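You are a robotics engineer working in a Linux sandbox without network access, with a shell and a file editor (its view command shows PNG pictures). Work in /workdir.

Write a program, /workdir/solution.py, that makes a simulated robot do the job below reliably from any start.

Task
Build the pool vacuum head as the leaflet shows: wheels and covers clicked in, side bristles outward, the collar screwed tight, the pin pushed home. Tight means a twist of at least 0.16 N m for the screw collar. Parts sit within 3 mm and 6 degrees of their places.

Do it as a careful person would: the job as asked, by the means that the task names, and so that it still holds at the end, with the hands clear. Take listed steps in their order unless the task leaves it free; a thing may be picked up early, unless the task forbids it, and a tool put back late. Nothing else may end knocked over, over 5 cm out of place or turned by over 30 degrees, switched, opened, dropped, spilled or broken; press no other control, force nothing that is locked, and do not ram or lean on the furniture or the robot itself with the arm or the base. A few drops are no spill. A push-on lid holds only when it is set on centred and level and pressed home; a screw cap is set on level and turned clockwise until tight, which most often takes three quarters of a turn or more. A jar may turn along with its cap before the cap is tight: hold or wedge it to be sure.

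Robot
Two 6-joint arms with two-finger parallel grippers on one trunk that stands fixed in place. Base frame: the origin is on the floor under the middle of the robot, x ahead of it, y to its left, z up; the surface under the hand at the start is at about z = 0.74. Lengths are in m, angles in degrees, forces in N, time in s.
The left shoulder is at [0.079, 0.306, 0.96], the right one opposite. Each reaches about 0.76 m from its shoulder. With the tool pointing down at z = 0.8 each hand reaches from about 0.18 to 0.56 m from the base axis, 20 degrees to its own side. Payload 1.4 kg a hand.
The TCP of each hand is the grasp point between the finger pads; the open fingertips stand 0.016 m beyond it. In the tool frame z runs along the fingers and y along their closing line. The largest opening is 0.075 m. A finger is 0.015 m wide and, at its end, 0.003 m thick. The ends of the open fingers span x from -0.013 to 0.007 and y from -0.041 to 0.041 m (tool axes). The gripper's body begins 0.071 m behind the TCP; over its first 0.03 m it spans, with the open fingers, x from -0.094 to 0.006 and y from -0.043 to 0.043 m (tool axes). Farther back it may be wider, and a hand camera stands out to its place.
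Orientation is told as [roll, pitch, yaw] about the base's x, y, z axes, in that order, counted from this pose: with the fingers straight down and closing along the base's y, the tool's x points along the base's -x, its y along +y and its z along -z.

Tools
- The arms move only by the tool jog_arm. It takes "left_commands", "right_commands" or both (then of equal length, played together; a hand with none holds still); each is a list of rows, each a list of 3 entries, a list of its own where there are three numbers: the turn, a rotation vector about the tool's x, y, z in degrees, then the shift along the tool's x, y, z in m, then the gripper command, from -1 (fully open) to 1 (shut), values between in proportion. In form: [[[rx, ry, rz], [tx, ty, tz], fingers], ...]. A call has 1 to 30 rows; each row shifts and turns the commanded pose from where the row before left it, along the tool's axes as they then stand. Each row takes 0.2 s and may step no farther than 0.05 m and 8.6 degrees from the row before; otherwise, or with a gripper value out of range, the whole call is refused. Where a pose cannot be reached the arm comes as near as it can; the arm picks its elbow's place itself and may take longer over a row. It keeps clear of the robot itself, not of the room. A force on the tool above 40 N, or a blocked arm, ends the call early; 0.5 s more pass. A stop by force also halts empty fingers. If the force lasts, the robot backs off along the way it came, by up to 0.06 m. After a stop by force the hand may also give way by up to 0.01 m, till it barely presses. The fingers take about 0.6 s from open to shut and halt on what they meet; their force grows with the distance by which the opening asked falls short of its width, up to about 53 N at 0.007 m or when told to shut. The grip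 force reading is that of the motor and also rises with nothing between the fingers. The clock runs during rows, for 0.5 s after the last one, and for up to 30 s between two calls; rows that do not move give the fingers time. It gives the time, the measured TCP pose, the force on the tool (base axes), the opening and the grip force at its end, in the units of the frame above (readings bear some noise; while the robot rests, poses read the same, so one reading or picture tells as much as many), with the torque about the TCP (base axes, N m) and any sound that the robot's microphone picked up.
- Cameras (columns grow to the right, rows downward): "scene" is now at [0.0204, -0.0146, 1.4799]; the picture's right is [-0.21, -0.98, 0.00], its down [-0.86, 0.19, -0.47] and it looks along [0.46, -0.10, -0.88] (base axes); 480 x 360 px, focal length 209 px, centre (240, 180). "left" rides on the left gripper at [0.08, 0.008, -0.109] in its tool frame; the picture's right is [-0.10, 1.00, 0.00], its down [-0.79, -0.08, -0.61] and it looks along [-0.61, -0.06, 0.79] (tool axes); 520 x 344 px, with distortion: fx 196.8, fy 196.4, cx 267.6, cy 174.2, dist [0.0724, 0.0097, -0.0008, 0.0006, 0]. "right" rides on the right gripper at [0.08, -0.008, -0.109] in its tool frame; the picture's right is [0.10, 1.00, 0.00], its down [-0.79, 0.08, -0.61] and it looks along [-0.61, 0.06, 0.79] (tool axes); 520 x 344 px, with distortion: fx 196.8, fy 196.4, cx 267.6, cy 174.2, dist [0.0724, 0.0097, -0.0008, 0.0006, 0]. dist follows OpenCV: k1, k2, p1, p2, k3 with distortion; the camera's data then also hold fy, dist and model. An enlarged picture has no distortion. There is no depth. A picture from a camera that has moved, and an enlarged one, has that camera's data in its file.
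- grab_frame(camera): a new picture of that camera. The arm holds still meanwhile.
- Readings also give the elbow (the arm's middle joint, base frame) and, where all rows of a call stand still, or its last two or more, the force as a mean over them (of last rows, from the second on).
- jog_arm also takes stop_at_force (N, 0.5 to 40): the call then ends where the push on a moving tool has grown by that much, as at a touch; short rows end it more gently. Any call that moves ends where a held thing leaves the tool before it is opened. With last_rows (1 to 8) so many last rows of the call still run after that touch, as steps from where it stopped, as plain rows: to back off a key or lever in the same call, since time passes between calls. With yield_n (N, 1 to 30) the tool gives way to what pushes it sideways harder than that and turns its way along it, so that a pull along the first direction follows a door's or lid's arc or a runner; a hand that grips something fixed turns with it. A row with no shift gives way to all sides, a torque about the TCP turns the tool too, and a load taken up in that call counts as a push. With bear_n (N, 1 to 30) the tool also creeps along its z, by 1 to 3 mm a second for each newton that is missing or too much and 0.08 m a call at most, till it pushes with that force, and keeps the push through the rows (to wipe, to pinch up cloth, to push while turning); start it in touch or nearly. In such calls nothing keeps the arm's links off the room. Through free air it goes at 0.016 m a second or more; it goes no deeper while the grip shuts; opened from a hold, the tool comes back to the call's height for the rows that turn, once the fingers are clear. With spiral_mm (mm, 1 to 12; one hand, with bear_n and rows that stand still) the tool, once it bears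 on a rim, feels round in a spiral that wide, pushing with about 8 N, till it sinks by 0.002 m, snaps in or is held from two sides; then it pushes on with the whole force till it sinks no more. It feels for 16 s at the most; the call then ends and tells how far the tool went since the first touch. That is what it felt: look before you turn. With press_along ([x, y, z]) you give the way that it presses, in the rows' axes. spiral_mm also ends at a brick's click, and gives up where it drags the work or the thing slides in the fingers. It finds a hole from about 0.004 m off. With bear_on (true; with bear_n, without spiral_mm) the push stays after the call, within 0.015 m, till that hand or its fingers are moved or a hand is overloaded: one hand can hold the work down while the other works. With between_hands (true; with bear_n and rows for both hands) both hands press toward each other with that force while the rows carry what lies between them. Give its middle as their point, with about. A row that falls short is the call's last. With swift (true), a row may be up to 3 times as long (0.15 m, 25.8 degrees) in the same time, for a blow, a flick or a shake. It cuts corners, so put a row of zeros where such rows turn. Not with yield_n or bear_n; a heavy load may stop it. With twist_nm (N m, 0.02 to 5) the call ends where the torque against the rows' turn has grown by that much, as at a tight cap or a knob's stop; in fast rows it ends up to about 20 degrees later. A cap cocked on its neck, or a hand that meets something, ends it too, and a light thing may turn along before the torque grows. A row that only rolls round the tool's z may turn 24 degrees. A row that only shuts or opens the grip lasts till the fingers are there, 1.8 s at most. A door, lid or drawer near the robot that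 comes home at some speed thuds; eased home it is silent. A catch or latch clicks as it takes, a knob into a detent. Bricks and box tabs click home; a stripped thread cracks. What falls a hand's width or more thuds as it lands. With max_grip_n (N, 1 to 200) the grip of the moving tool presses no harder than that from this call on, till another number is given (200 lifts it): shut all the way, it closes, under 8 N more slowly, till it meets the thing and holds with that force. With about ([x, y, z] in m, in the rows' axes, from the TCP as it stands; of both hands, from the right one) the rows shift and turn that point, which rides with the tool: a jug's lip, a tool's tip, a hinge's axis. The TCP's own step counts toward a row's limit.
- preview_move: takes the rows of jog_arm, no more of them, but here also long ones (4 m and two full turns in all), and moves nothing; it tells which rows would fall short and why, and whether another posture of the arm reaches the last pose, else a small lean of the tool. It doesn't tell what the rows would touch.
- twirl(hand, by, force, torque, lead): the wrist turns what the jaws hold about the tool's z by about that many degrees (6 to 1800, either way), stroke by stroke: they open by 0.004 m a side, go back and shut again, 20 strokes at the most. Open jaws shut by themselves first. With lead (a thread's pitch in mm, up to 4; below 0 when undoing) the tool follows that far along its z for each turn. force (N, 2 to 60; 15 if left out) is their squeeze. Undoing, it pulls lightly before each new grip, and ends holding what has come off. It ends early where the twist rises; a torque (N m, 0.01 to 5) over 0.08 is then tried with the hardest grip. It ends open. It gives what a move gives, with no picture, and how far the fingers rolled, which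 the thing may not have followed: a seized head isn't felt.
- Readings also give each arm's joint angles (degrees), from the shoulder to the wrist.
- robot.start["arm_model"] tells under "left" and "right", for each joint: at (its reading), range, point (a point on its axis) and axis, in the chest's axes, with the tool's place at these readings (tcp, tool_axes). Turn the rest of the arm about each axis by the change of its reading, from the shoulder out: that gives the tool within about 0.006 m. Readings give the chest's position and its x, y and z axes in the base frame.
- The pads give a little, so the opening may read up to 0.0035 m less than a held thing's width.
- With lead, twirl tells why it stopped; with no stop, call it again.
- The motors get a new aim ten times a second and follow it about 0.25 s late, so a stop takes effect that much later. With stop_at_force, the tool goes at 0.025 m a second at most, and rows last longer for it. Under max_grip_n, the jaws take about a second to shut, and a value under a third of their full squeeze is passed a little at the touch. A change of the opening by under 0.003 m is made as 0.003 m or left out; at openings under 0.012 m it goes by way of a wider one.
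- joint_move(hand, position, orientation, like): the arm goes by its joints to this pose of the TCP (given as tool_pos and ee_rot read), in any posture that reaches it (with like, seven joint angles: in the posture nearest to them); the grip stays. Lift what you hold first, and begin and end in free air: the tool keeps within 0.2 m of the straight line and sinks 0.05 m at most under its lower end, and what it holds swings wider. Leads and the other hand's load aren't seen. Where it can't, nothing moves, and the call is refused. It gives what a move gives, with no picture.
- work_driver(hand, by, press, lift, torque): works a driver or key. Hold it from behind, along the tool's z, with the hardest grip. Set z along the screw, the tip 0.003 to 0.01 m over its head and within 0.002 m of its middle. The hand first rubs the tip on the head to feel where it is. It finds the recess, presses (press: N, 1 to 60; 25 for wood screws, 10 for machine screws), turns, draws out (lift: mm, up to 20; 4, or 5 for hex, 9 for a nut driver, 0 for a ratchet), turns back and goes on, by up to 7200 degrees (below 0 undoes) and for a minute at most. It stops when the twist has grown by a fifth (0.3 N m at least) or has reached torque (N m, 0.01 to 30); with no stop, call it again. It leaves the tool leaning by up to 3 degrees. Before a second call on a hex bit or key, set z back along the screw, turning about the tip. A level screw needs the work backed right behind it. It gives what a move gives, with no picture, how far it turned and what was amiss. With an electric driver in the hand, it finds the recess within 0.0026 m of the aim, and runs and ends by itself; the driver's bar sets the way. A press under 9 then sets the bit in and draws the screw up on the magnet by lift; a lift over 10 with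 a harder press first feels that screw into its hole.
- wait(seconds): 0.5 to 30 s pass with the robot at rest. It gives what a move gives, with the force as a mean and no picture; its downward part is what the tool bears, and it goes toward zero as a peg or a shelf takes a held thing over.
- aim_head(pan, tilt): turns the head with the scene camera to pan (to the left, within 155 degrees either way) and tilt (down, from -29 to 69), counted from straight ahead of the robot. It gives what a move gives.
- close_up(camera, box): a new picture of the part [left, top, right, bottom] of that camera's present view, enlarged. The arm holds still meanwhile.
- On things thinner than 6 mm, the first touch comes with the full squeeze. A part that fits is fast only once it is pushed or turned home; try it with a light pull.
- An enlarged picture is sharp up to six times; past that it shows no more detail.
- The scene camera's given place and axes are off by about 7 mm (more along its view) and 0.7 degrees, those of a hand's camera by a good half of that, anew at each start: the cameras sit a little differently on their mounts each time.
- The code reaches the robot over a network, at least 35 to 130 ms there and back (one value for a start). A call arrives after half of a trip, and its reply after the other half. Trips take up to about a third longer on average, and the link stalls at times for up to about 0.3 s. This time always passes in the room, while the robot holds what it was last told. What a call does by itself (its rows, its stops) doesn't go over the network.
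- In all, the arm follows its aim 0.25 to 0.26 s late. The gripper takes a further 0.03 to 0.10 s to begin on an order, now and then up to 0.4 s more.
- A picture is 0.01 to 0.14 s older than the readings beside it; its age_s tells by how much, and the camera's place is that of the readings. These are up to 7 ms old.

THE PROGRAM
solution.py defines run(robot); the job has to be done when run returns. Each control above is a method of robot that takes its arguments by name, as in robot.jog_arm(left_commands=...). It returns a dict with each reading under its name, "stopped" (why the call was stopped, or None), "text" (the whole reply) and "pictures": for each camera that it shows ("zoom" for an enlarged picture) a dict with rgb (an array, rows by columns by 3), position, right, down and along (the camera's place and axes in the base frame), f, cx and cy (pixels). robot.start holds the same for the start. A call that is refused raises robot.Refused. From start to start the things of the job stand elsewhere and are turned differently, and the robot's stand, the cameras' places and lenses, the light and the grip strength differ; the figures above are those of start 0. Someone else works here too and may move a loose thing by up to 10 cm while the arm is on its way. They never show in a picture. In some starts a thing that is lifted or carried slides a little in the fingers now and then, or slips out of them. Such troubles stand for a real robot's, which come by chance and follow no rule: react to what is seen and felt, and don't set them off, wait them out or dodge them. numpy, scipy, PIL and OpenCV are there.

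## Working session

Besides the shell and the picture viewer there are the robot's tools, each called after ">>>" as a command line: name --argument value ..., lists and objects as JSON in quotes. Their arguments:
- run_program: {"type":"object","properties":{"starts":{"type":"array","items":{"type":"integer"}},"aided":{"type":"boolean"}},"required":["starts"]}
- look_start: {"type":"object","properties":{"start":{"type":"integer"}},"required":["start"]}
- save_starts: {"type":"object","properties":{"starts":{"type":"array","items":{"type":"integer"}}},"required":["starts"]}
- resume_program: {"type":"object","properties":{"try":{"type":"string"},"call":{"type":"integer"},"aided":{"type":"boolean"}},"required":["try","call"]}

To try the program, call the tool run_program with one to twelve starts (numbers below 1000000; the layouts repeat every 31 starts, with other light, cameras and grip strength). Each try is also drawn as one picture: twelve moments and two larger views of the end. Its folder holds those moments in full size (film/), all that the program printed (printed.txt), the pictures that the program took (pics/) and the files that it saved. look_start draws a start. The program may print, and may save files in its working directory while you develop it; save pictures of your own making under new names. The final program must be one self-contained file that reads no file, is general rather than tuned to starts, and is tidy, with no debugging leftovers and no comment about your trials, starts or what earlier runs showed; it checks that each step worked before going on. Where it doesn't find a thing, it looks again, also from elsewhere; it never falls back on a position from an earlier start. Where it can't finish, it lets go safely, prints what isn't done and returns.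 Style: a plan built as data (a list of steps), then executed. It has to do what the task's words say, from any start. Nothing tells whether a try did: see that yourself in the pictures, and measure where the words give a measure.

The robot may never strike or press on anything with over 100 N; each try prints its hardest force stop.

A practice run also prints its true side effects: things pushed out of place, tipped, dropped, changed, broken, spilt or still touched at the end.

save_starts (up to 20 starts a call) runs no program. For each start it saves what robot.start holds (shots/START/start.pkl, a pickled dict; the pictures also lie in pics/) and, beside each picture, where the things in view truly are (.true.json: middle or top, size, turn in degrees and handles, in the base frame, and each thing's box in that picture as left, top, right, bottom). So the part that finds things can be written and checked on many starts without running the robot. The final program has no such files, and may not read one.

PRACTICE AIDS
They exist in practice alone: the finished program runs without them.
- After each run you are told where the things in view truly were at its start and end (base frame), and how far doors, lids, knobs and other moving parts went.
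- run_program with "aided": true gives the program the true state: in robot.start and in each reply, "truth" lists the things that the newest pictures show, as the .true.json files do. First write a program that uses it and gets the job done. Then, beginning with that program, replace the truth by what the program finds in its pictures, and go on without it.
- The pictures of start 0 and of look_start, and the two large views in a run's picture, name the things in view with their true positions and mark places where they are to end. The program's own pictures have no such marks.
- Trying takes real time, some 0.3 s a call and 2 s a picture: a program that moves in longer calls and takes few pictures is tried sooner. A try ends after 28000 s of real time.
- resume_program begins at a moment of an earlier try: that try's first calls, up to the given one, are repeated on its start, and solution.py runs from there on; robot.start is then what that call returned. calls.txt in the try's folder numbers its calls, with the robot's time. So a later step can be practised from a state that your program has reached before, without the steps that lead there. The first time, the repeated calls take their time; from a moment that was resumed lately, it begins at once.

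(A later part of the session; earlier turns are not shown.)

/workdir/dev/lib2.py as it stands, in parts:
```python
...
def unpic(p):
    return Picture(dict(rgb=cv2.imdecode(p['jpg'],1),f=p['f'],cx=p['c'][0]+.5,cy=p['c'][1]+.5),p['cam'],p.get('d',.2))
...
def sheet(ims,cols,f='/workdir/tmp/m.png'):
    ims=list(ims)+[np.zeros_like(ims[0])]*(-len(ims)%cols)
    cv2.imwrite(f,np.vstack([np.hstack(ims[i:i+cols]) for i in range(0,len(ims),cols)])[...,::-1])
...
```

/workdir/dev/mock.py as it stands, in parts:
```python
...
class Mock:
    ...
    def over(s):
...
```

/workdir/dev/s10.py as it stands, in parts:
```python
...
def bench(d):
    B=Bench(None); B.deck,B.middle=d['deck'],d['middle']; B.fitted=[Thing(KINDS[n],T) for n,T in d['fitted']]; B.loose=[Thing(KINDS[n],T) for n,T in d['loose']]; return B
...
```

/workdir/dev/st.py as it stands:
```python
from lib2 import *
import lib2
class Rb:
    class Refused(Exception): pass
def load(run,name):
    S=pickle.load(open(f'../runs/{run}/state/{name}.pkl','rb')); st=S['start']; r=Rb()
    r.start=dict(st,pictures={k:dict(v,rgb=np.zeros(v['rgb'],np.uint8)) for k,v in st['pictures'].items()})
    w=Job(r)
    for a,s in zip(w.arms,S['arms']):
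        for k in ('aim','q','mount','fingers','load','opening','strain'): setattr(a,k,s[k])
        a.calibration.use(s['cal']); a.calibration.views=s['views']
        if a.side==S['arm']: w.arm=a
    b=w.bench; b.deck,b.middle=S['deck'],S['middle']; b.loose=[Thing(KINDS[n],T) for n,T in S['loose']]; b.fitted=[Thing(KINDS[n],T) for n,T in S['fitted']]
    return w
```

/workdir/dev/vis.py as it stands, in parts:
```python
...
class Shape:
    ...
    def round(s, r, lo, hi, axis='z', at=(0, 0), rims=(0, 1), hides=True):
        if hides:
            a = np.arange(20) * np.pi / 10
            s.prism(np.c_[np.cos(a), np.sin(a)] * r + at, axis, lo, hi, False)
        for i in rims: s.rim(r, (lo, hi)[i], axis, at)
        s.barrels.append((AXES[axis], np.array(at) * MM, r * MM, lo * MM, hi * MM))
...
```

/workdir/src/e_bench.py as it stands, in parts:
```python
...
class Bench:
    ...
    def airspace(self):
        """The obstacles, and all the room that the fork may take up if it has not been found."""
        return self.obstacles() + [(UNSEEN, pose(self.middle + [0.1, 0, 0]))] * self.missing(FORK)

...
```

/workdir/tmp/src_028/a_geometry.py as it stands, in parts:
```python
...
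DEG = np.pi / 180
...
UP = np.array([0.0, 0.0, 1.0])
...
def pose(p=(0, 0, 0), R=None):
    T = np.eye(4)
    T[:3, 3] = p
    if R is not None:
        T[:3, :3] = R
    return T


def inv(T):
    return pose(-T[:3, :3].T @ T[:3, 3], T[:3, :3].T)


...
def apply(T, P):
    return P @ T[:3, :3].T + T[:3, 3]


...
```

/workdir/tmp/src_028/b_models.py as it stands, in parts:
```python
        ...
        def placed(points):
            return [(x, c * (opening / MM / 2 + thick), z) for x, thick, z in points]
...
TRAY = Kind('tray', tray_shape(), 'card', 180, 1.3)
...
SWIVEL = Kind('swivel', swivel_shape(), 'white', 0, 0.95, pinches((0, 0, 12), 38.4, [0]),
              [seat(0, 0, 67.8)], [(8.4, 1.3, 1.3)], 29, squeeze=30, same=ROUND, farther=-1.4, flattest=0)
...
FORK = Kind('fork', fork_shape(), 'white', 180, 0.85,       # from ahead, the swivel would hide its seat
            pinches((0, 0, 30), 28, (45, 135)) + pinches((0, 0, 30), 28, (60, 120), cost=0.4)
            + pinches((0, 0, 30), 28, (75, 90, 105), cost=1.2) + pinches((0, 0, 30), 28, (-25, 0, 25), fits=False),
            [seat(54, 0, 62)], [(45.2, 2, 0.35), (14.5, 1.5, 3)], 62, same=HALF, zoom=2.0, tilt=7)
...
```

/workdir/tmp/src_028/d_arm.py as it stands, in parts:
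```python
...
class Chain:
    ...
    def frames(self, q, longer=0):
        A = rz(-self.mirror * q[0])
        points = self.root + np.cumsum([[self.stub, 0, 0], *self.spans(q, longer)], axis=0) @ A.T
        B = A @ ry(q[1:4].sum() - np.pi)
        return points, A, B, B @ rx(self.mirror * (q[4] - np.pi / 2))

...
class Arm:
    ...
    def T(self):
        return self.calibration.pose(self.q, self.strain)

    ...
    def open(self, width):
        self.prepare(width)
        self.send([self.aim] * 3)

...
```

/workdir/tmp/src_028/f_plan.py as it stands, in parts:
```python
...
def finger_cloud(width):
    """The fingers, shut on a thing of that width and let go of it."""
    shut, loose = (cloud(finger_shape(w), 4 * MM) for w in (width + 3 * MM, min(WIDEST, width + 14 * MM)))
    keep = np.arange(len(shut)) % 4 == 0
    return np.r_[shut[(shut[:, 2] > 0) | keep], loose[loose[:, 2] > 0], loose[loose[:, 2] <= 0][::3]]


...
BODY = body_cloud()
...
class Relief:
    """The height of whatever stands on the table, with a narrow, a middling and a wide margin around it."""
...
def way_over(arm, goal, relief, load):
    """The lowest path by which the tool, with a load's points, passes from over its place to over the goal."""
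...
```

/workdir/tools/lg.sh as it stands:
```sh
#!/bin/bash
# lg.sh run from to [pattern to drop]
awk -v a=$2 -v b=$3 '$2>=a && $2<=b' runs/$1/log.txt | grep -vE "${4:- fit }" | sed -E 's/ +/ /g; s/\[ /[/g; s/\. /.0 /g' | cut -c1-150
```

View /workdir/tmp/m2.png

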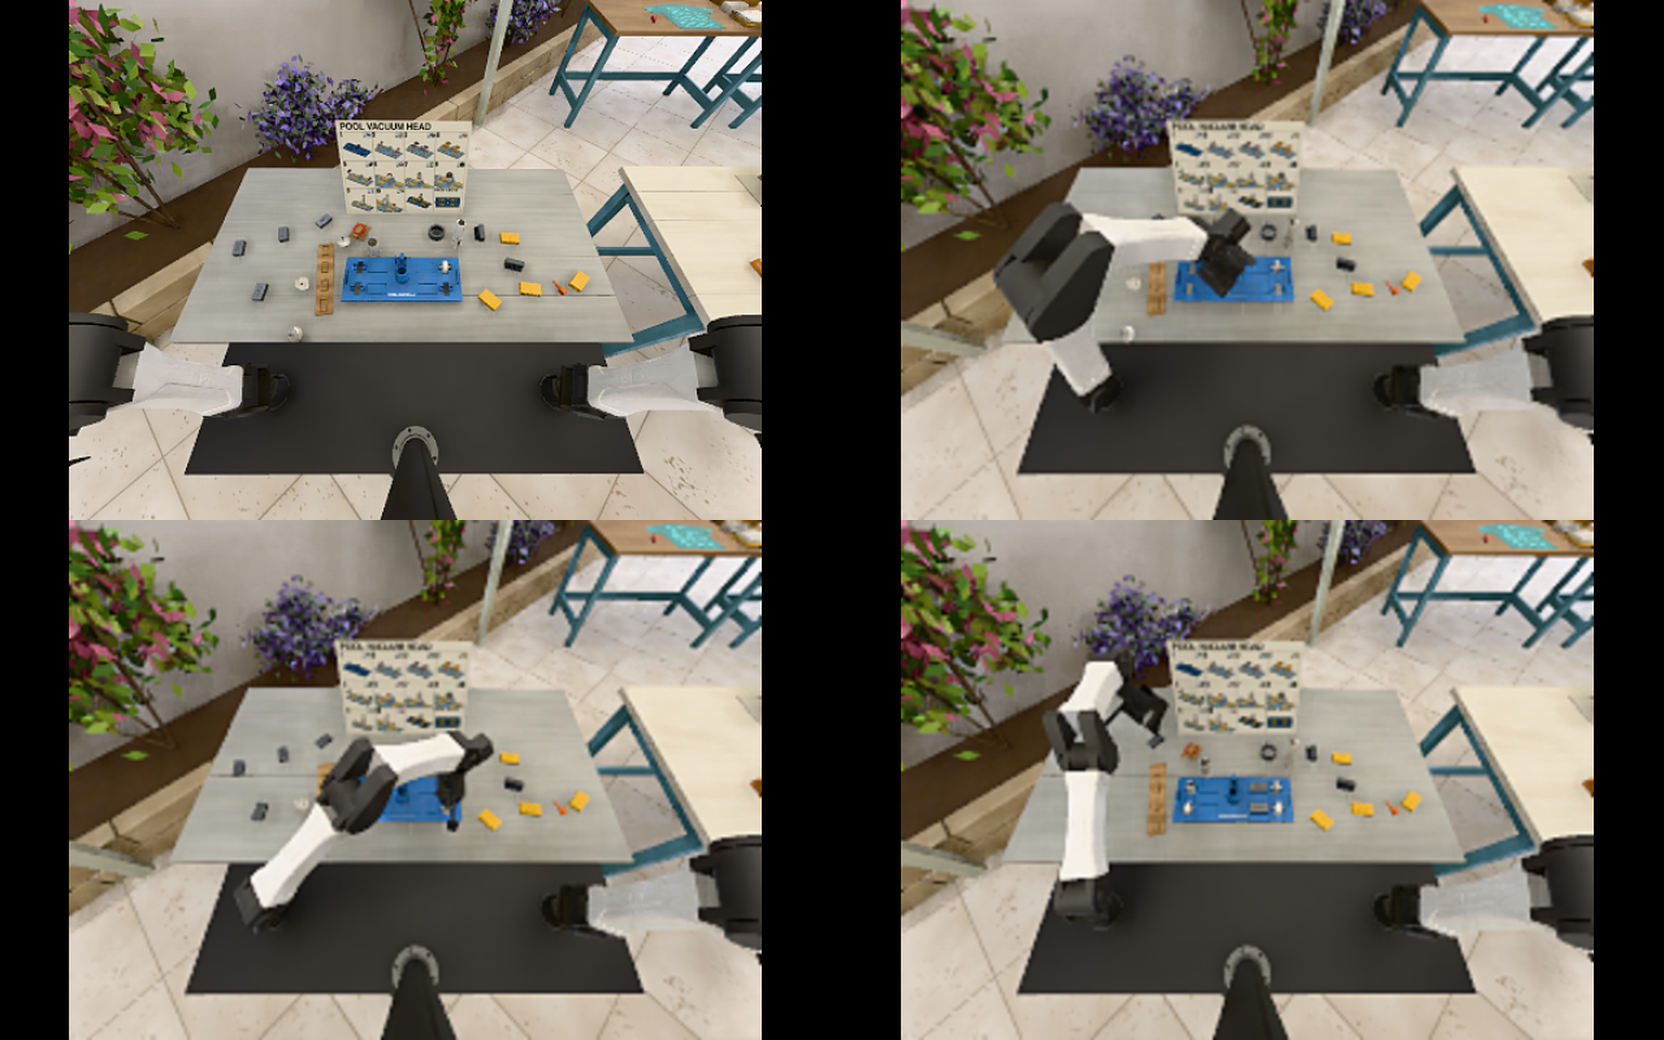

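```bash
cd /workdir; python - <<'EOF'
import cv2,glob,numpy as np
fs=sorted(glob.glob('runs/028_start25/film/*.png'))
ims=[cv2.resize(cv2.imread(fs[i])[70:280,130:510],None,fx=2,fy=2,interpolation=cv2.INTER_CUBIC) for i in (3,8,9,10)]
cv2.imwrite('tmp/m.png',np.vstack([np.hstack(ims[:2]),np.hstack(ims[2:])]))
EOF
tools/lg.sh 028_start25 1593 1890 'fit |trim' | head -90; cd dev; cat > /tmp/r2.py <<'EOF'
from st import *
w=load('028_start25','01'); a=w.arms[0]
for q in ([15.6,52.9,108.5,71,121.6,73],[18.3,51.5,111.4,68.1,124.3,70.5],[13.9,50.9,113.8,66.9,123.4,70.2]):
    q=np.array(q)*DEG; T=a.calibration.pose(q); print(T*[1,1,1,1e3], a.chain.frames(q)[0]*1e3, 'body low',placed(T[None],BODY)[0,:,2].min())
print([(t.kind.name,np.round(t.T[:3,3]*1e3).tolist()) for t in w.bench.loose if t.T[1,3]>0]); print(a.chain.lengths,a.chain.tcp)
EOF
PYTHONPATH=.:$PYTHONPATH python /tmp/r2.py
```

```text
 839 1593 STATE 09
 846 1607 take cover right 3.0 at [346.6 -352.7 746.6] w 0.0368 q [-0.7 31.1 121.9 36.3 120.1 98.0 ]
 851 1614 grip 35.9 36.8 39.0
 853 1616 held 0.57 [0.1 -0.2 -0.6 0.5 0.1 0.2] w 35.9
 853 1616 place True [416.5 115.7 780.2] q [44.9 63.4 54.9 44.2 68.3 -41.5]
 859 1628 standing 53.0 [0.2 -3.4] [0.2 0.1 -0.2]
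 862 1631 standing 18.9 [1.3 1.7] [0.7 0.1 0.6]
 868 1638 standing 19.4 [1.0 2.] [0.7 0.3 -0.0 ]
 876 1649 standing 17.7 [1.5 1.5] [0.7 0.3 -0.1]
 876 1649 INSIST
 879 1652 standing 17.7 [1.6 1.6] [0.7 0.3 -0.0 ]
 879 1652 GATE 11.9 aim [0.0 0.] BLOCKED farther 0.5
 889 1665 standing 17.6 [1.5 1.1] [0.4 0.1 -0.2]
 895 1673 standing 16.4 [0.7 2.1] [0.6 0.4 0.1]
 895 1673 INSIST
 898 1676 standing 16.2 [0.5 2.1] [0.7 0.4 0.1]
 898 1676 GATE 11.9 aim [0.0 0.] BLOCKED farther -0.4
 909 1690 standing 17.2 [2.1 1.5] [0.2 -0.2 -0.2]
 919 1704 standing 15.9 [0.5 2.5] [0.5 0.2 0.2]
 919 1704 INSIST
 922 1706 standing 15.9 [0.6 2.6] [0.5 0.2 0.2]
 922 1706 GATE 11.9 aim [0.0 0.] BLOCKED farther -1.2
 935 1724 standing 18.3 [2.2 0.7] [-0.2 -0.3 -0.1]
 942 1733 standing 17.0 [1.2 1.1] [-0.1 -0.1 0.0 ]
 942 1733 INSIST
 945 1736 standing 17.0 [1.3 1.2] [-0.0 -0.1 0.0 ]
 945 1736 GATE 11.9 aim [0.0 -0.6] BLOCKED farther -2.0
 946 1736 standing 16.6 [1.3 2.0 ] [-0.0 -0.1 0.0 ]
 948 1739 standing 16.6 [1.3 2.0 ] [-0.0 -0.1 0.0 ]
 948 1739 INSIST
 951 1741 standing 16.5 [1.4 2.2] [0.0 -0.1 0.0 ]
 951 1741 GATE 11.9 aim [0.0 0.6] BLOCKED farther -2.7
 956 1747 standing 18.2 [0.6 1.1] [-0.3 0.1 -0.1]
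 970 1766 standing 16.2 [0.8 0.8] [-0.6 0.2 0.1]
 970 1766 INSIST
 973 1769 standing 16.2 [0.9 0.9] [-0.6 0.3 0.1]
 973 1769 GATE 11.9 aim [-0.8 0.0 ] BLOCKED farther -2.7
 977 1774 standing 16.5 [2.5 0.8] [-0.7 -0.2 -0.1]
 980 1778 standing 16.2 [2.3 0.9] [-0.7 -0.1 -0.0 ]
 980 1778 INSIST
 983 1780 standing 16.3 [2.4 1.1] [-0.6 -0.2 -0.0 ]
 983 1780 GATE 11.9 aim [0.8 -0.2] BLOCKED farther -2.7
 987 1785 standing 16.4 [0.5 0.6] [-0.6 0.4 0.1]
 990 1789 standing 16.2 [1.3 0.2] [-0.8 0.2 0.0 ]
 990 1789 INSIST
 993 1792 standing 16.2 [1.4 0.3] [-0.8 0.1 0.0 ]
 993 1792 GATE 11.9 aim [-0.4 -0.8] BLOCKED farther -2.7
1001 1802 standing 17.4 [0.9 2.3] [0.1 0.1 -0.2]
1003 1804 standing 16.3 [0.8 2.2] [-0.1 0.3 -0.1]
1003 1804 INSIST
1006 1807 standing 16.4 [1.0 2.4] [-0.1 0.1 -0.1]
1006 1807 GATE 11.9 aim [-0.4 0.8] BLOCKED farther -2.7
1010 1812 standing 16.9 [2.0 0.5] [-0.7 -0.1 0.1]
1012 1814 standing 16.2 [1.9 0.4] [-0.7 -0.0 0.1]
1012 1814 INSIST
1015 1817 standing 16.2 [2.0 0.6] [-0.7 -0.1 0.1]
1015 1817 GATE 11.9 aim [0.6 -0.8] BLOCKED farther -2.7
1020 1823 standing 16.7 [0.3 1.1] [-0.4 0.6 -0.0 ]
1022 1825 standing 16.3 [0.3 1.1] [-0.4 0.6 0.0 ]
1022 1825 INSIST
1025 1828 standing 16.3 [0.4 1.2] [-0.4 0.6 -0.0 ]
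1025 1828 GATE 11.9 aim [-1.0 0.] BLOCKED farther -2.7
1031 1836 standing 16.4 [0.8 -0.0 ] [-0.8 0.4 -0.1]
1035 1841 standing 16.2 [0.1 0.7] [-0.6 0.6 -0.0 ]
1035 1841 INSIST
1038 1844 standing 16.3 [0.2 0.8] [-0.5 0.5 -0.0 ]
1038 1844 GATE 11.9 aim [-0.6 -0.8] BLOCKED farther -2.7
1039 1846 TROUBLE Trouble('the cover does not go in') 
1040 1848 place False [514.9 58.3 760.2] q [35.7 72.8 41.5 42.8 78.2 -21.6]
1057 1886 take cover left 1.0 at [510.6 60.5 745.0 ] w 0.0368 q [33.7 68.3 48.4 63.3 91.4 -84.0 ]
[[  -0.77   -0.37   -0.52  242.92]
 [  -0.64    0.39    0.67  301.51]
 [  -0.05    0.84   -0.53  771.22]
 [   0.      0.      0.   1000.  ]] [[  79.26  294.62  959.9 ]
 [ 282.1   237.99 1119.17]
 [ 412.15  201.68  906.13]
 [ 355.65  217.45  860.96]] body low 0.76741946
[[  -0.83   -0.33   -0.45  240.31]
 [  -0.55    0.42    0.72  302.37]
 [  -0.05    0.84   -0.53  771.34]
 [   0.      0.      0.   1000.  ]] [[  78.98  293.72  959.9 ]
 [ 275.17  228.84 1124.27]
 [ 398.04  188.21  907.77]
 [ 343.41  206.27  861.17]] body low 0.76754445
[[  -0.78   -0.35   -0.52  228.81]
 [  -0.62    0.4     0.67  316.  ]
 [  -0.03    0.85   -0.53  771.2 ]
 [   0.      0.      0.   1000.  ]] [[  79.41  295.2   959.9 ]
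 [ 278.32  245.97 1126.43]
 [ 397.27  216.53  905.96]
 [ 340.95  230.47  859.98]] body low 0.7674376
[('swivel', [487.0, 135.0, 769.0]), ('tray', [395.0, 285.0, 739.0]), ('ring', [569.0, 192.0, 756.0]), ('stand', [565.0, 193.0, 740.0]), ('wheel', [364.0, 345.0, 757.0]), ('weight', [342.0, 469.0, 748.0]), ('weight', [553.0, 453.0, 748.0]), ('wheel', [222.0, 316.0, 757.0]), ('weight', [611.0, 324.0, 748.0]), ('weight', [496.0, 586.0, 748.0]), ('wheel', [515.0, 237.0, 756.0])]
[0.26 0.25 0.07] [0.04 0.   0.17]
```

View /workdir/tmp/m.png

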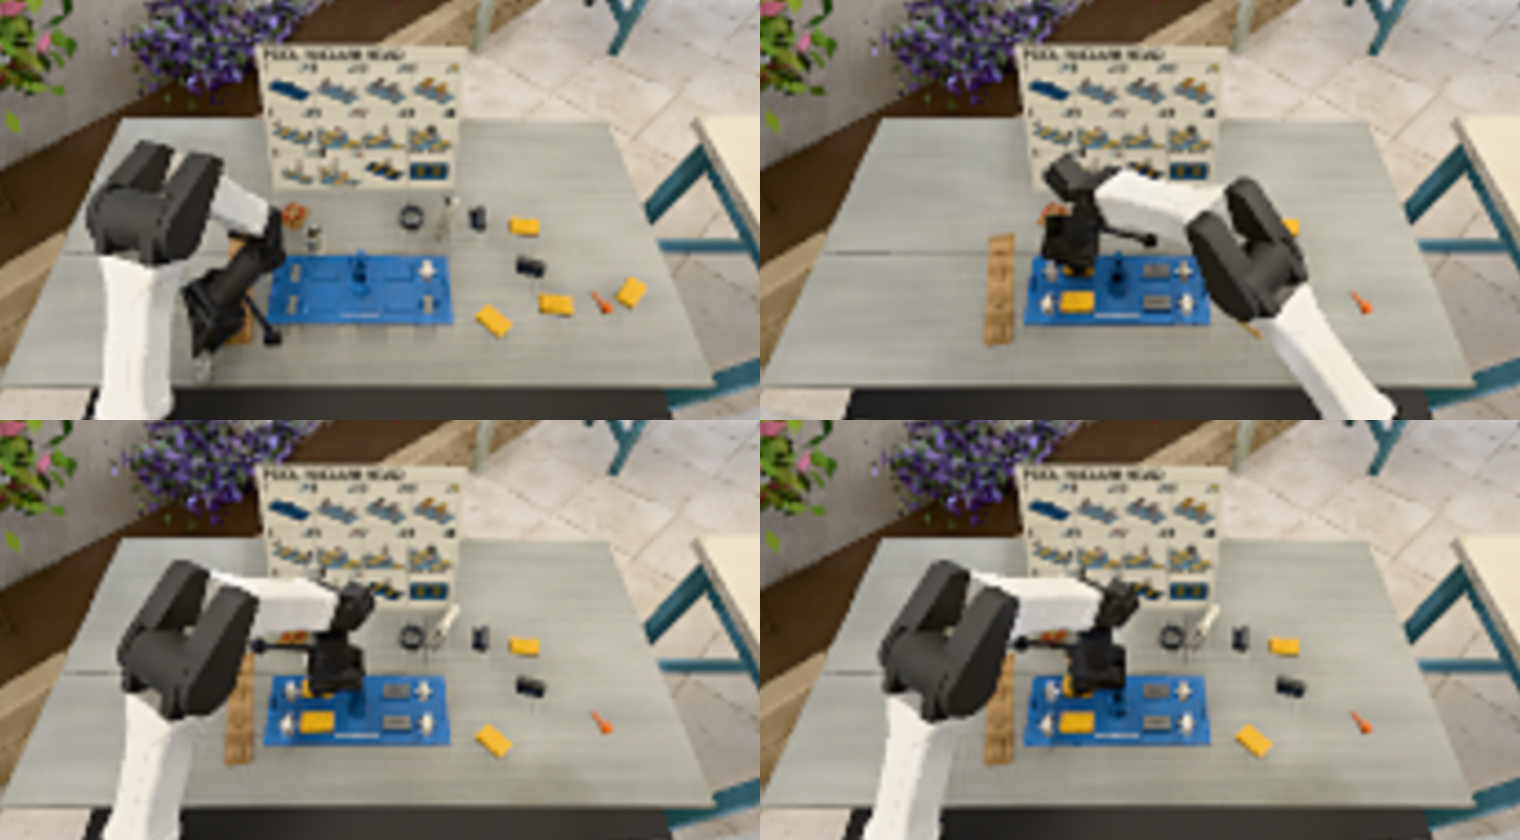

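```bash
cd /workdir; grep -l "leant" runs/*/log.txt; grep -B3 -h "leant on" runs/02[0-7]*/log.txt | cut -c1-170 | head -40; sed -n 1036,1060p runs/028_start25/calls.txt | cut -c1-150; ls runs/028_start25/pics | wc -l; ls runs/028_start25/pics | sed -n 1,6p; tools/lg.sh 028_start25 1840 1900 xxx
```

```text
runs/026_start163/log.txt
runs/027_start191/log.txt
runs/028_start25/log.txt
 196   426 take weight left 12.9 at [271.1 226.  757.9] w 0.0536 q [ 47.1  49.9 110.7  57.6 118.3 -32.6]
 198   429    fit 45 inspect weight [1.98, 0.54] [270.8 229.  754.5]
 200   432    fit 46 inspect weight [1.93, 0.5] [271.3 230.9 754.8]
 206   446 KEYS {'the left forearm leant on something, up to 16 N': ''}
 207   449 KEYS {'the left forearm leant on something, up to 26 N': ''}
 208   452 KEYS {'the left forearm leant on something, up to 28 N': ''}
 209   455 KEYS {'the left forearm leant on something, up to 29 N': ''}
 210   458 KEYS {'the left forearm leant on something, up to 31 N': '', 'hardest press of base, trunk or arm so far': '31 N'}
 211   461 KEYS {'the left forearm leant on something, up to 35 N': ''}
 212   464 KEYS {'the left forearm leant on something, up to 43 N': '', 'stops so far': '1', 'stopped in row 12 (left hand)': 'the arm was blocked (forearm on something o
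--
 509   823 held 0.54 [ 1.6 -0.1 -0.2  0.1 13.5 -0. ] w 29.5
 509   823 standing 5.5 [-3.1 20.6] [23.9 -0.  -2.2]
 509   823 GATE 5 aim [-0.8 -0.8] BLOCKED farther -0.2
 513   846 KEYS {'the left forearm leant on something, up to 30 N': ''}
 514   847 KEYS {'the left forearm leant on something, up to 27 N': ''}
 515   850 KEYS {'the left forearm leant on something, up to 31 N': '', 'hardest press of base, trunk or arm so far': '31 N'}
 516   851 KEYS {'the left forearm leant on something, up to 26 N': ''}
 516   851 TROUBLE Halted('the left forearm leant on something, up to 30 N') 
 517   854 KEYS {'the left forearm leant on something, up to 11 N': ''}
1036 1842.5 s jog_arm
1037 1843.5 s jog_arm
1038 1843.6 s close_up
1039 1845.8 s jog_arm
1040 1848.4 s jog_arm
1041 1851.5 s jog_arm
1042 1854.1 s jog_arm
1043 1854.2 s close_up
1044 1856.3 s jog_arm
1045 1857.4 s jog_arm
1046 1858.8 s jog_arm
1047 1861.0 s jog_arm
1048 1864.0 s jog_arm
1049 1866.0 s jog_arm
1050 1872.6 s jog_arm
1051 1875.0 s jog_arm
1052 1875.8 s joint_move
1053 1882.5 s jog_arm
1054 1884.1 s jog_arm
1055 1886.3 s jog_arm
1056 1886.4 s close_up
1057 1886.7 s close_up
1058 1889.3 s jog_arm
1059 1889.3 s close_up
1060 1891.6 s jog_arm
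1328
000_left.json
000_left.png
000_right.json
000_right.png
000_scene.json
000_scene.png
1035 1841 fit 285 held cover 0.7 [417.4 117.4 784.9]
1035 1841 standing 16.2 [0.1 0.7] [-0.6 0.6 -0.0 ]
1035 1841 INSIST
1038 1844 fit 287 held cover 0.7 [417.7 117.2 785.2]
1038 1844 standing 16.3 [0.2 0.8] [-0.5 0.5 -0.0 ]
1038 1844 GATE 11.9 aim [-0.6 -0.8] BLOCKED farther -2.7
1039 1846 TROUBLE Trouble('the cover does not go in') 
1040 1848 place False [514.9 58.3 760.2] q [35.7 72.8 41.5 42.8 78.2 -21.6]
1043 1854 fit 288 held cover 0.69 [501.9 50.9 751.3]
1057 1886 fit 289 inspect cover [2.57, 0.72] [510.6 60.5 745.0 ]
1057 1886 take cover left 1.0 at [510.6 60.5 745.0 ] w 0.0368 q [33.7 68.3 48.4 63.3 91.4 -84.0 ]
1059 1889 fit 290 inspect cover [2.54, 0.69] [512.3 59.5 746.6]
1061 1892 fit 291 inspect cover [2.53, 0.69] [511.2 60.3 745.8]
1061 1892 trim 0 [0.0 1.3 0.0 0.4 1.6 0.0 ]
1062 1894 grip 35.9 36.8 39.2
1064 1896 fit 292 held cover 0.73 [511.5 59.1 771.2]
1064 1896 held 0.73 [-0.1 -0.0 -0.2 0.0 0.2 -0.0 ] w 35.9
1064 1896 place True [417.3 115.6 782.8] q [33.2 44.4 89.4 46.4 91.3 -55.4]
```

```bash
cd /workdir/dev; cat > /tmp/r2.py <<'EOF'
from st import *
for run,nm,t0,t1 in (('028_start25','01',340,345),('028_start25','01',380,387),('026_start163','00',428,465),('027_start191','04',820,852)):
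    w=load(run,nm); a=w.arms[0]
    D=pickle.load(open(f'../runs/{run}/data.pkl','rb'))
    for m in [m for m in D['moves'] if t0<=m['t']<=t1][-2:]:
        q=m['q']; T=a.calibration.pose(q); P=placed(T[None],BODY)[0]; i=P[:,2].argmin()
        print(run,m['t'],'q',q/DEG,'tcp',T[:3,3]*1e3,'zrow',T[2,:3],'low',P[i]*1e3,BODY[i]*1e3,'wrist',a.chain.frames(q)[0][2:].ravel()*1e3)
    print(w.bench.deck[:3,3],[(t.kind.name,np.round(t.T[:3,3]*1e3).tolist()) for t in w.bench.loose if t.kind in (TRAY,FORK,SWIVEL)])
EOF
PYTHONPATH=.:$PYTHONPATH python /tmp/r2.py; cd ..; grep -h "leant\|blocked" runs/026_start163/log.txt | cut -c1-400 | tail -3; ls runs/028_start25/pics | grep zoom | sed -n '640,700p' | tr '\n' ' '
```

```text
028_start25 341.1 q [ 15.53  47.88 108.53  74.77 121.63  73.03] tcp [248.56 300.12 797.45] zrow [-0.06  0.83 -0.55] low [295.5  231.66 794.98] [  8. -47. -68.] wrist [415.41 201.22 936.51 359.83 216.66 890.1 ]
[0.38 0.04 0.76] [('fork', [514.0, -138.0, 802.0]), ('swivel', [487.0, 135.0, 769.0]), ('tray', [395.0, 285.0, 739.0])]
028_start25 380.8 q [ 18.32  45.96 112.5   71.98 124.18  70.4 ] tcp [240.6  301.73 799.28] zrow [-0.05  0.84 -0.54] low [279.89 228.62 796.16] [  8. -47. -68.] wrist [397.55 188.25 937.6  343.36 206.19 890.45]
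028_start25 383.3 q [ 18.24  50.94 111.77  67.88 124.13  70.19] tcp [240.   302.21 772.54] zrow [-0.04  0.84 -0.54] low [279.27 229.11 769.3 ] [  8. -47. -68.] wrist [397.28 188.83 910.22 342.96 206.73 863.21]
[0.38 0.04 0.76] [('fork', [514.0, -138.0, 802.0]), ('swivel', [487.0, 135.0, 769.0]), ('tray', [395.0, 285.0, 739.0])]
026_start163 457.6 q [ 52.42  66.47  91.5   91.84 131.36 -21.3 ] tcp [282.87 200.9  818.05] zrow [ 0.94 -0.11 -0.31] low [310.41 102.64 745.56] [-94.  47. -68.] wrist [309.62 -24.43 860.97 267.24  30.65 835.43]
026_start163 460.7 q [ 52.44  67.57  89.67  94.95 131.39 -21.19] tcp [284.53 198.45 823.14] zrow [ 0.95 -0.13 -0.28] low [310.42 102.62 746.89] [-94.  47. -68.] wrist [312.33 -28.17 858.27 269.36  27.71 835.61]
[ 0.42 -0.    0.76] [('fork', [567.0, -199.0, 802.0]), ('swivel', [591.0, 19.0, 769.0]), ('tray', [460.0, 269.0, 739.0])]
027_start191 820.2 q [  -1.43   49.65   94.77   46.31   23.49 -100.22] tcp [439.65 168.79 792.71] zrow [-0.92 -0.01 -0.38] low [465.96 293.04 739.48] [ 97.  23. -95.] wrist [472.39 310.29 966.58 458.61 309.95 893.86]
[0.41 0.06 0.76] [('fork', [552.0, -122.0, 802.0]), ('swivel', [528.0, 121.0, 769.0]), ('tray', [440.0, 334.0, 739.0])]
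 212   464 KEYS {'the left forearm leant on something, up to 43 N': '', 'stops so far': '1', 'stopped in row 12 (left hand)': 'the arm was blocked (forearm on something outside); the commanded pose is now the measured one'}
 212   464 STOPPED stopped in row 12 (left hand): the arm was blocked (forearm on something outside); the commanded pose is now the measured one | time: 463.5 left_tool_pos: [0.286, 0.2065, 0.841] left_ee_rot: [-35.3, 72.4, -132.5] left_wrist_force: [2.6, -2.2, -3.9] left_moment: [0.07, 0.03, 0.11] left_gripper_width: 0.0718 left_grasp_force: 0.0 left_joint angles: [52.7, 64.7, 0.0, 94.7, 91.3, 13
 213   464 TROUBLE Halted('stopped in row 12 (left hand): the arm was blocked (forearm on something outside); the commanded pose is now the measured one') 
1946_zoom.png 1947_zoom.json 1947_zoom.png 1949_zoom.json 1949_zoom.png 1951_zoom.json 1951_zoom.png 1954_zoom.json 1954_zoom.png 1958_zoom.json 1958_zoom.png 1959_zoom.json 1959_zoom.png 1961_zoom.json 1961_zoom.png 1962_zoom.json 1962_zoom.png 1965_zoom.json 1965_zoom.png 1967_zoom.json 1967_zoom.png 1970_zoom.json 1970_zoom.png 1975_zoom.json 1975_zoom.png 1977_zoom.json 1977_zoom.png 1980_zoom.json 1980_zoom.png 1986_zoom.json 1986_zoom.png 1989_zoom.json 1989_zoom.png 1992_zoom.json 1992_zoom.png 199_zoom.json 199_zoom.png 2003_zoom.json 2003_zoom.png 2007_zoom.json 2007_zoom.png 2009_zoom.json 2009_zoom.png 200_zoom.json 200_zoom.png 2015_zoom.json 2015_zoom.png 2016_zoom.json 2016_zoom.png 2022_zoom.json 2022_zoom.png 2023_zoom.json 2023_zoom.png 2025_zoom.json 2025_zoom.png 2027_zoom.json 2027_zoom.png 2030_zoom.json 2030_zoom.png 2034_zoom.json 2034_zoom.png 
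```

```bash
cd /workdir/dev; cat > /tmp/r3.py <<'EOF'
from st import *
run='028_start25'; w=load(run,'09'); D=pickle.load(open(f'../runs/{run}/data.pkl','rb'))
F=[t for t in w.bench.loose if t.kind is FORK][0].T[:3,3]; axis=F+np.outer(np.linspace(-.062,.062,12),UP)
from scipy.spatial.distance import cdist
for m in D['moves']:
    if 1380<m['t']<2345:
        a=w.arms[m['side']=='right']; best=[9,9,9]
        for q in np.linspace(m['q0'],m['q'],30):
            P=a.chain.frames(q)[0]; T=a.calibration.pose(q); P=P+apply(T,-a.chain.tcp)-P[3]
            best=np.minimum(best,[cdist(axis,np.linspace(P[1],P[2],12)).min(),cdist(axis,np.linspace(P[2],P[3],5)).min(),cdist(axis,placed(T[None],np.r_[BODY,finger_cloud(.05)])[0]).min()])
        if min(best[0]-.03,best[1]-.03,best[2])<.07: print(m['t'],m['side'],m['q0']/DEG,m['q']/DEG,best*1e3)
EOF
PYTHONPATH=.:$PYTHONPATH python /tmp/r3.py | cut -c1-200 | head -40
```

```text
1566.1 right [-31.59  32.18 110.22  21.94  94.47  10.4 ] [ 53.1   53.8   58.77  56.25  77.76 -35.77] [204.44 130.55   0.93]
1604.2 right [ 53.01  54.44  56.57  57.63  77.17 -36.04] [ -0.7   19.85 116.45  52.73 119.9   97.83] [242.09 175.73  58.94]
1627.2 right [ -0.72  22.3  118.41  49.64 120.57  98.31] [ 44.63  59.73  49.91  53.02  68.02 -41.76] [218.51 148.17  30.06]
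1875.0 right [ 35.74  69.83  28.9   60.87  77.61 -22.23] [-104.98    0.33  106.33   69.74   90.3     0.02] [237.14 175.38  39.86]
```

```bash
cd /workdir/dev; cat > /tmp/r4.py <<'EOF'
from st import *
run='028_start25'; w=load(run,'09'); D=pickle.load(open(f'../runs/{run}/data.pkl','rb'))
F=[t for t in w.bench.loose if t.kind is FORK][0].T
ims=[]
for d in D['decks']:
    if 1500<d['t']<1920:
        p=unpic(d['pics'][0]); c=apply(inv(p.T),F[:3,3]); u=c[:2]/c[2]*p.f+p.centre
        print(d['t'],d['side'],u,c[2],len(d['pics']))
        if c[2]>0 and -40<u[0]<p.rgb.shape[1]+40 and -40<u[1]<p.rgb.shape[0]+40:
            ims.append(over(p,FORK.shape,F,[],'%.0f'%d['t']))
ims=[cv2.resize(i,(520,344)) for i in ims]; print(len(ims)); sheet(ims[:6]+ims[6:][-3:],3)
EOF
PYTHONPATH=.:$PYTHONPATH python /tmp/r4.py | tail -30
```

```text
1514.9 left [329.23 202.44] 0.3940142532264771 2
1519.3 left [325.58 226.77] 0.3822554410594616 2
1531.9 left [330.49 215.25] 0.3896623973597382 2
1566.9 right [701.22 719.43] -0.06865488529068053 2
1569.9 right [587.57 502.61] -0.09273337008189497 2
1627.9 right [431.34 479.14] -0.09097074414887152 2
1630.8 right [401.36 368.52] -0.10944878315978712 2
1905.7 left [346.53 279.51] 0.322048336094363 2
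1908.4 left [351.91 306.32] 0.29292025154906776 2
5
```

View /workdir/tmp/m.png

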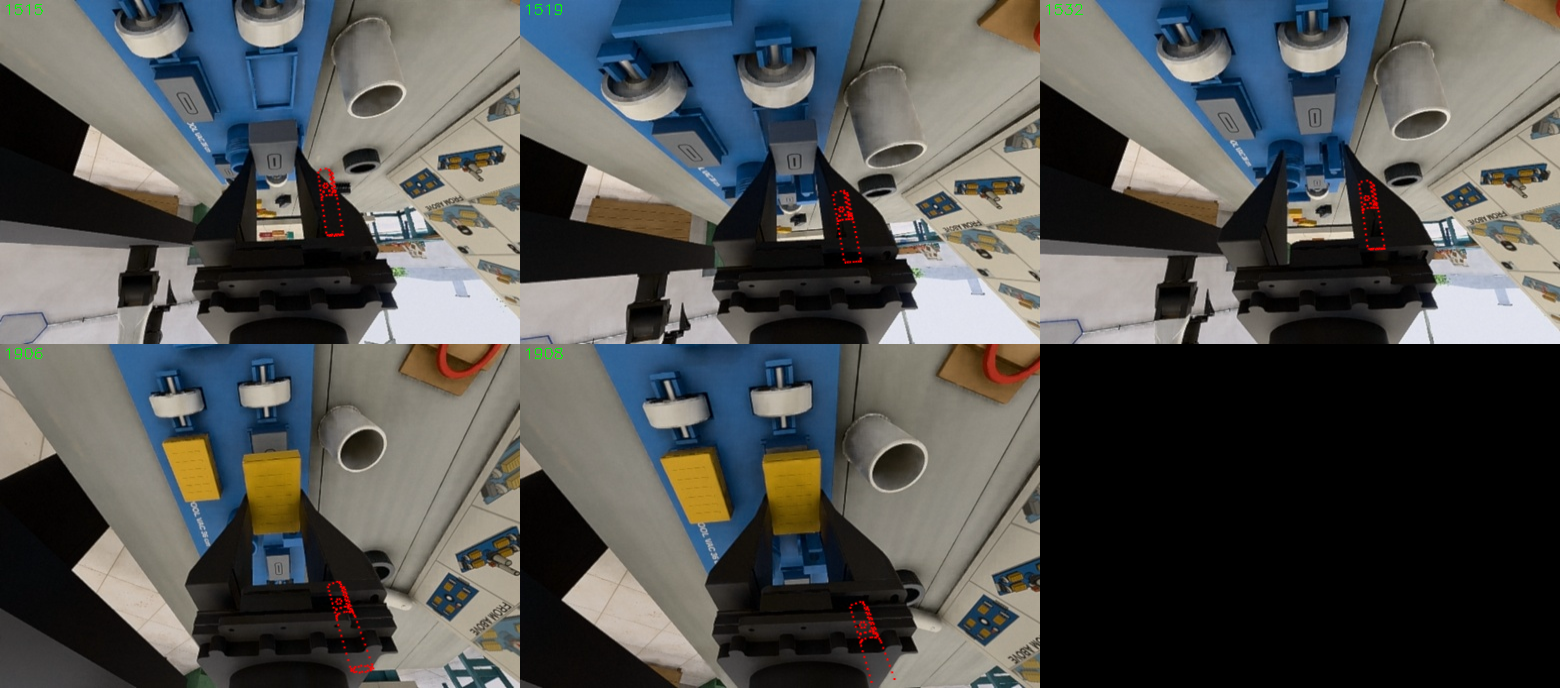

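```bash
cd /workdir/dev; cat > /tmp/r3.py <<'EOF'
from st import *
run='028_start25'; w=load(run,'08'); D=pickle.load(open(f'../runs/{run}/data.pkl','rb'))
F=[t for t in w.bench.loose if t.kind is FORK][0].T[:3,3]; axis=F+np.outer(np.linspace(-.062,.062,12),UP)
print(F*1e3,[(t.kind.name,np.round(t.T[:3,3]*1e3).tolist()) for t in w.bench.loose])
from scipy.spatial.distance import cdist
rel=Relief(w.bench.airspace())
for m in D['moves']:
    if 1533<m['t']<1900 and abs(m['q']-m['q0']).max()>12*DEG:
        a=w.arms[m['side']=='right']; a.q=m['q0']; a.opening=.037; a.fingers=1
        s,v,e=way_over(a,a.calibration.pose(m['goal']),rel,np.zeros((0,3)))
        path=np.r_[np.linspace(m['q0'],v,30),np.linspace(v,m['goal'],30)]; out=[]
        for q in path:
            P=a.chain.frames(q)[0]; T=a.calibration.pose(q); P=P+apply(T,-a.chain.tcp)-P[3]; pts=np.r_[BODY,finger_cloud(.05)]
            d=cdist(axis,placed(T[None],pts)[0]); i,j=np.unravel_index(d.argmin(),d.shape)
            out.append((d.min(),pts[j]*1e3,T[:3,3]*1e3,apply(T,pts[j])*1e3-axis[i]*1e3,i))
        print(m['t'],m['side'],m['q0']/DEG,'via',v/DEG,m['q']/DEG,'\n    ',min(out,key=lambda o:o[0]))
EOF
PYTHONPATH=.:$PYTHONPATH python /tmp/r3.py | cut -c1-400 | head -40; tools/lg.sh 028_start25 1532 1610 'trim' 2>/dev/null || (cd ..; tools/lg.sh 028_start25 1532 1610 'trim')
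```

```text
[ 513.78 -138.46  801.74] [('fork', [514.0, -138.0, 802.0]), ('swivel', [487.0, 135.0, 769.0]), ('collar', [559.0, -74.0, 752.0]), ('tray', [395.0, 286.0, 738.0]), ('cover', [314.0, -224.0, 747.0]), ('cover', [537.0, -323.0, 747.0]), ('cover', [349.0, -352.0, 747.0]), ('ring', [568.0, 190.0, 756.0]), ('cover', [375.0, -511.0, 747.0]), ('pin', [341.0, -450.0, 748.0]), ('stand', [563.0, 193.0, 741.0
1543.2 left [ 20.85  28.22 103.68  38.31  63.98 -64.33] via [-42.09  14.11 104.34  54.15  76.99 -32.16] [-104.93   -0.25  105.23   69.72   90.     -0.03] 
     (np.float64(0.23389303548495066), array([-94.,  47., -68.], dtype=float32), array([413.76, 127.12, 835.02]), array([-49.94, 215.94,  74.71]), np.int64(11))
1548.9 right [-105.06   -0.1   104.32   70.18   89.99   -0.06] via [-68.32  15.16 106.98  47.89  92.23   5.31] [-31.56  30.49 109.83  25.27  94.49  10.98] 
     (np.float64(0.3351437131142714), array([  8.5,  54. , -66. ], dtype=float32), array([ 373.54, -509.25,  801.6 ]), array([-124.96, -310.96,   -2.7 ]), np.int64(11))
1566.1 right [-31.59  32.18 110.22  21.94  94.47  10.4 ] via [ 10.39  20.42 121.26  25.    86.05 -13.16] [ 53.1   53.8   58.77  56.25  77.76 -35.77] 
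     (np.float64(0.051903627790224775), array([-44.5 , -36.88, -33.21], dtype=float32), array([ 414.5 , -133.61,  827.04]), array([-51.09,   0.61,   9.16]), np.int64(11))
1604.2 right [ 53.01  54.44  56.57  57.63  77.17 -36.04] via [26.2  37.24 86.48 55.27 98.59 30.92] [ -0.7   19.85 116.45  52.73 119.9   97.83] 
     (np.float64(0.05857546245792993), array([-58.28,  33.89, -45.07], dtype=float32), array([ 404.59, -156.7 ,  842.32]), array([-50.17,   2.7 ,  30.11]), np.int64(11))
1627.2 right [ -0.72  22.3  118.41  49.64 120.57  98.31] via [ 21.63  29.12 103.92  43.52  94.37  27.94] [ 44.63  59.73  49.91  53.02  68.02 -41.76] 
     (np.float64(0.05265488414340295), array([-94., -47., -68.], dtype=float32), array([404.24, -99.53, 830.7 ]), array([-18.74,  10.09,  48.16]), np.int64(11))
1848.4 right [ 44.98  62.71  49.88  50.43  69.24 -41.22] via [ 44.98  61.26  41.76  60.05  69.23 -41.25] [ 44.92  60.71  39.59  62.6   69.23 -41.24] 
     (np.float64(0.13029615079688073), array([  97.,  -23., -128.], dtype=float32), array([418.52, 116.48, 807.02]), array([-72.86, 107.74,   7.73]), np.int64(11))
1851.5 right [ 44.92  60.71  39.59  62.6   69.23 -41.24] via [ 40.31  65.29  34.6   60.15  73.67 -31.47] [ 35.76  69.65  28.11  56.51  78.29 -21.53] 
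     (np.float64(0.08484971300329389), array([  97.  ,  -23.  , -103.25], dtype=float32), array([514.89,  58.27, 838.18]), array([-47.31,  68.41,  16.75]), np.int64(11))
1854.1 right [ 35.76  69.65  28.11  56.51  78.29 -21.53] via [ 35.78  70.47  34.54  50.97  78.29 -21.53] [ 35.81  71.24  42.84  46.62  78.29 -21.57] 
     (np.float64(0.07919250654162616), array([  97.,  -23., -128.], dtype=float32), array([516.58,  59.74, 788.83]), array([-52.42,  59.36,  -0.42]), np.int64(10))
1875.0 right [ 35.74  69.83  28.9   60.87  77.61 -22.23] via [-34.78  -5.48 117.93  55.18  83.75 -11.28] [-104.98    0.33  106.33   69.74   90.3     0.02] 
     (np.float64(0.032155145561571556), array([ 7.8, 34.6, 15.7], dtype=float32), array([ 539.93, -161.3 ,  911.15]), array([ 5.71,  5.81, 31.11]), np.int64(11))
1884.1 left [-104.91   -0.4   105.16   69.65   90.01    0.09] via [-35.8   32.65  71.67  72.88  90.48 -42.39] [ 33.26  65.68  38.03  76.37  91.   -84.94] 
     (np.float64(0.0977174086669702), array([-94.,  47., -68.], dtype=float32), array([512.67,  59.14, 826.  ]), array([-6.79, 92.66, 30.26]), np.int64(11))
1899.1 left [ 33.87  66.98  44.74  68.29  91.   -83.93] via [ 33.86  66.6   38.61  74.85  91.   -83.93] [ 33.83  66.35  31.83  81.82  91.   -83.97] 
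     (np.float64(0.08895745952612003), array([-94.,  47., -68.], dtype=float32), array([510.63,  55.11, 799.86]), array([-8.06, 88.5 ,  3.99]), np.int64(11))
 801 1532 fit 193 seated weight 0.6 [416.6 118.7 764.0 ]
 801 1532 SEATED weight 0.60 0.63 [-0.0 0.1 -0.4 4.4 0.2 0.3] [-0.1 1.7 0.7] 
 801 1532 STATE 08
 801 1532 STEP 9 fit the cover no.0 1 real 2388 cpu 340
 808 1549 fit 194 inspect cover [2.55, 0.69] [375.3 -511.4 746.4]
 808 1549 take cover right 1.7 at [375.3 -511.4 746.4] w 0.0368 q [-31.6 36.2 111.8 17.5 94.6 10.5]
 810 1552 fit 195 inspect cover [2.54, 0.69] [375.4 -511.3 746.5]
 812 1554 fit 196 inspect cover [2.33, 0.7] [375.5 -511.1 746.5]
 813 1556 grip 35.9 36.8 39.4
 815 1558 fit 197 held cover 0.67 [380.7 -514.5 775.7]
 815 1558 held 0.67 [-0.2 -0.0 -0.2 0.1 -0.0 0.0 ] w 35.9
 815 1558 place True [344.6 116.0 782.7] q [53.2 57.2 64.4 46.9 77.9 -35.8]
 820 1567 fit 199 held cover 0.59 [344.9 117.5 820.5]
 820 1567 standing 53.4 [0.4 -2.2] [-0.3 -0.2 -0.2]
 823 1570 fit 201 held cover 0.73 [345.7 120.0 783.1]
 823 1570 standing 15.9 [0.3 0.9] [0.3 0.2 -0.1]
 828 1576 fit 203 held cover 0.67 [346.7 121.1 786.2]
 828 1576 standing 19.0 [2.0 1.3] [0.5 -0.4 -0.3]
 832 1581 fit 205 held cover 0.66 [344.0 118.1 773.2]
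 832 1581 standing 6.2 [-0.8 -1.3] [-0.3 0.4 0.0 ]
 832 1581 GATE 11.9 aim [0.0 0.] passed
 834 1584 fit 207 held cover 0.67 [344.7 119.0 769.7]
 834 1584 standing 3.1 [0.2 -0.6] [-0.2 0.4 0.1]
 835 1586 press 10 [2.7 3.6 15.2]
 836 1586 HEARD snap
 836 1588 press 20 [0.3 0.3 24.7]
 839 1593 STATE 09
 839 1593 STEP 10 fit the cover no.0 2 real 2499 cpu 345
 846 1607 fit 208 inspect cover [2.49, 0.65] [346.6 -352.7 746.6]
 846 1607 take cover right 3.0 at [346.6 -352.7 746.6] w 0.0368 q [-0.7 31.1 121.9 36.3 120.1 98.0 ]
 848 1610 fit 209 inspect cover [2.4, 0.61] [346.5 -353.0 746.6]
```

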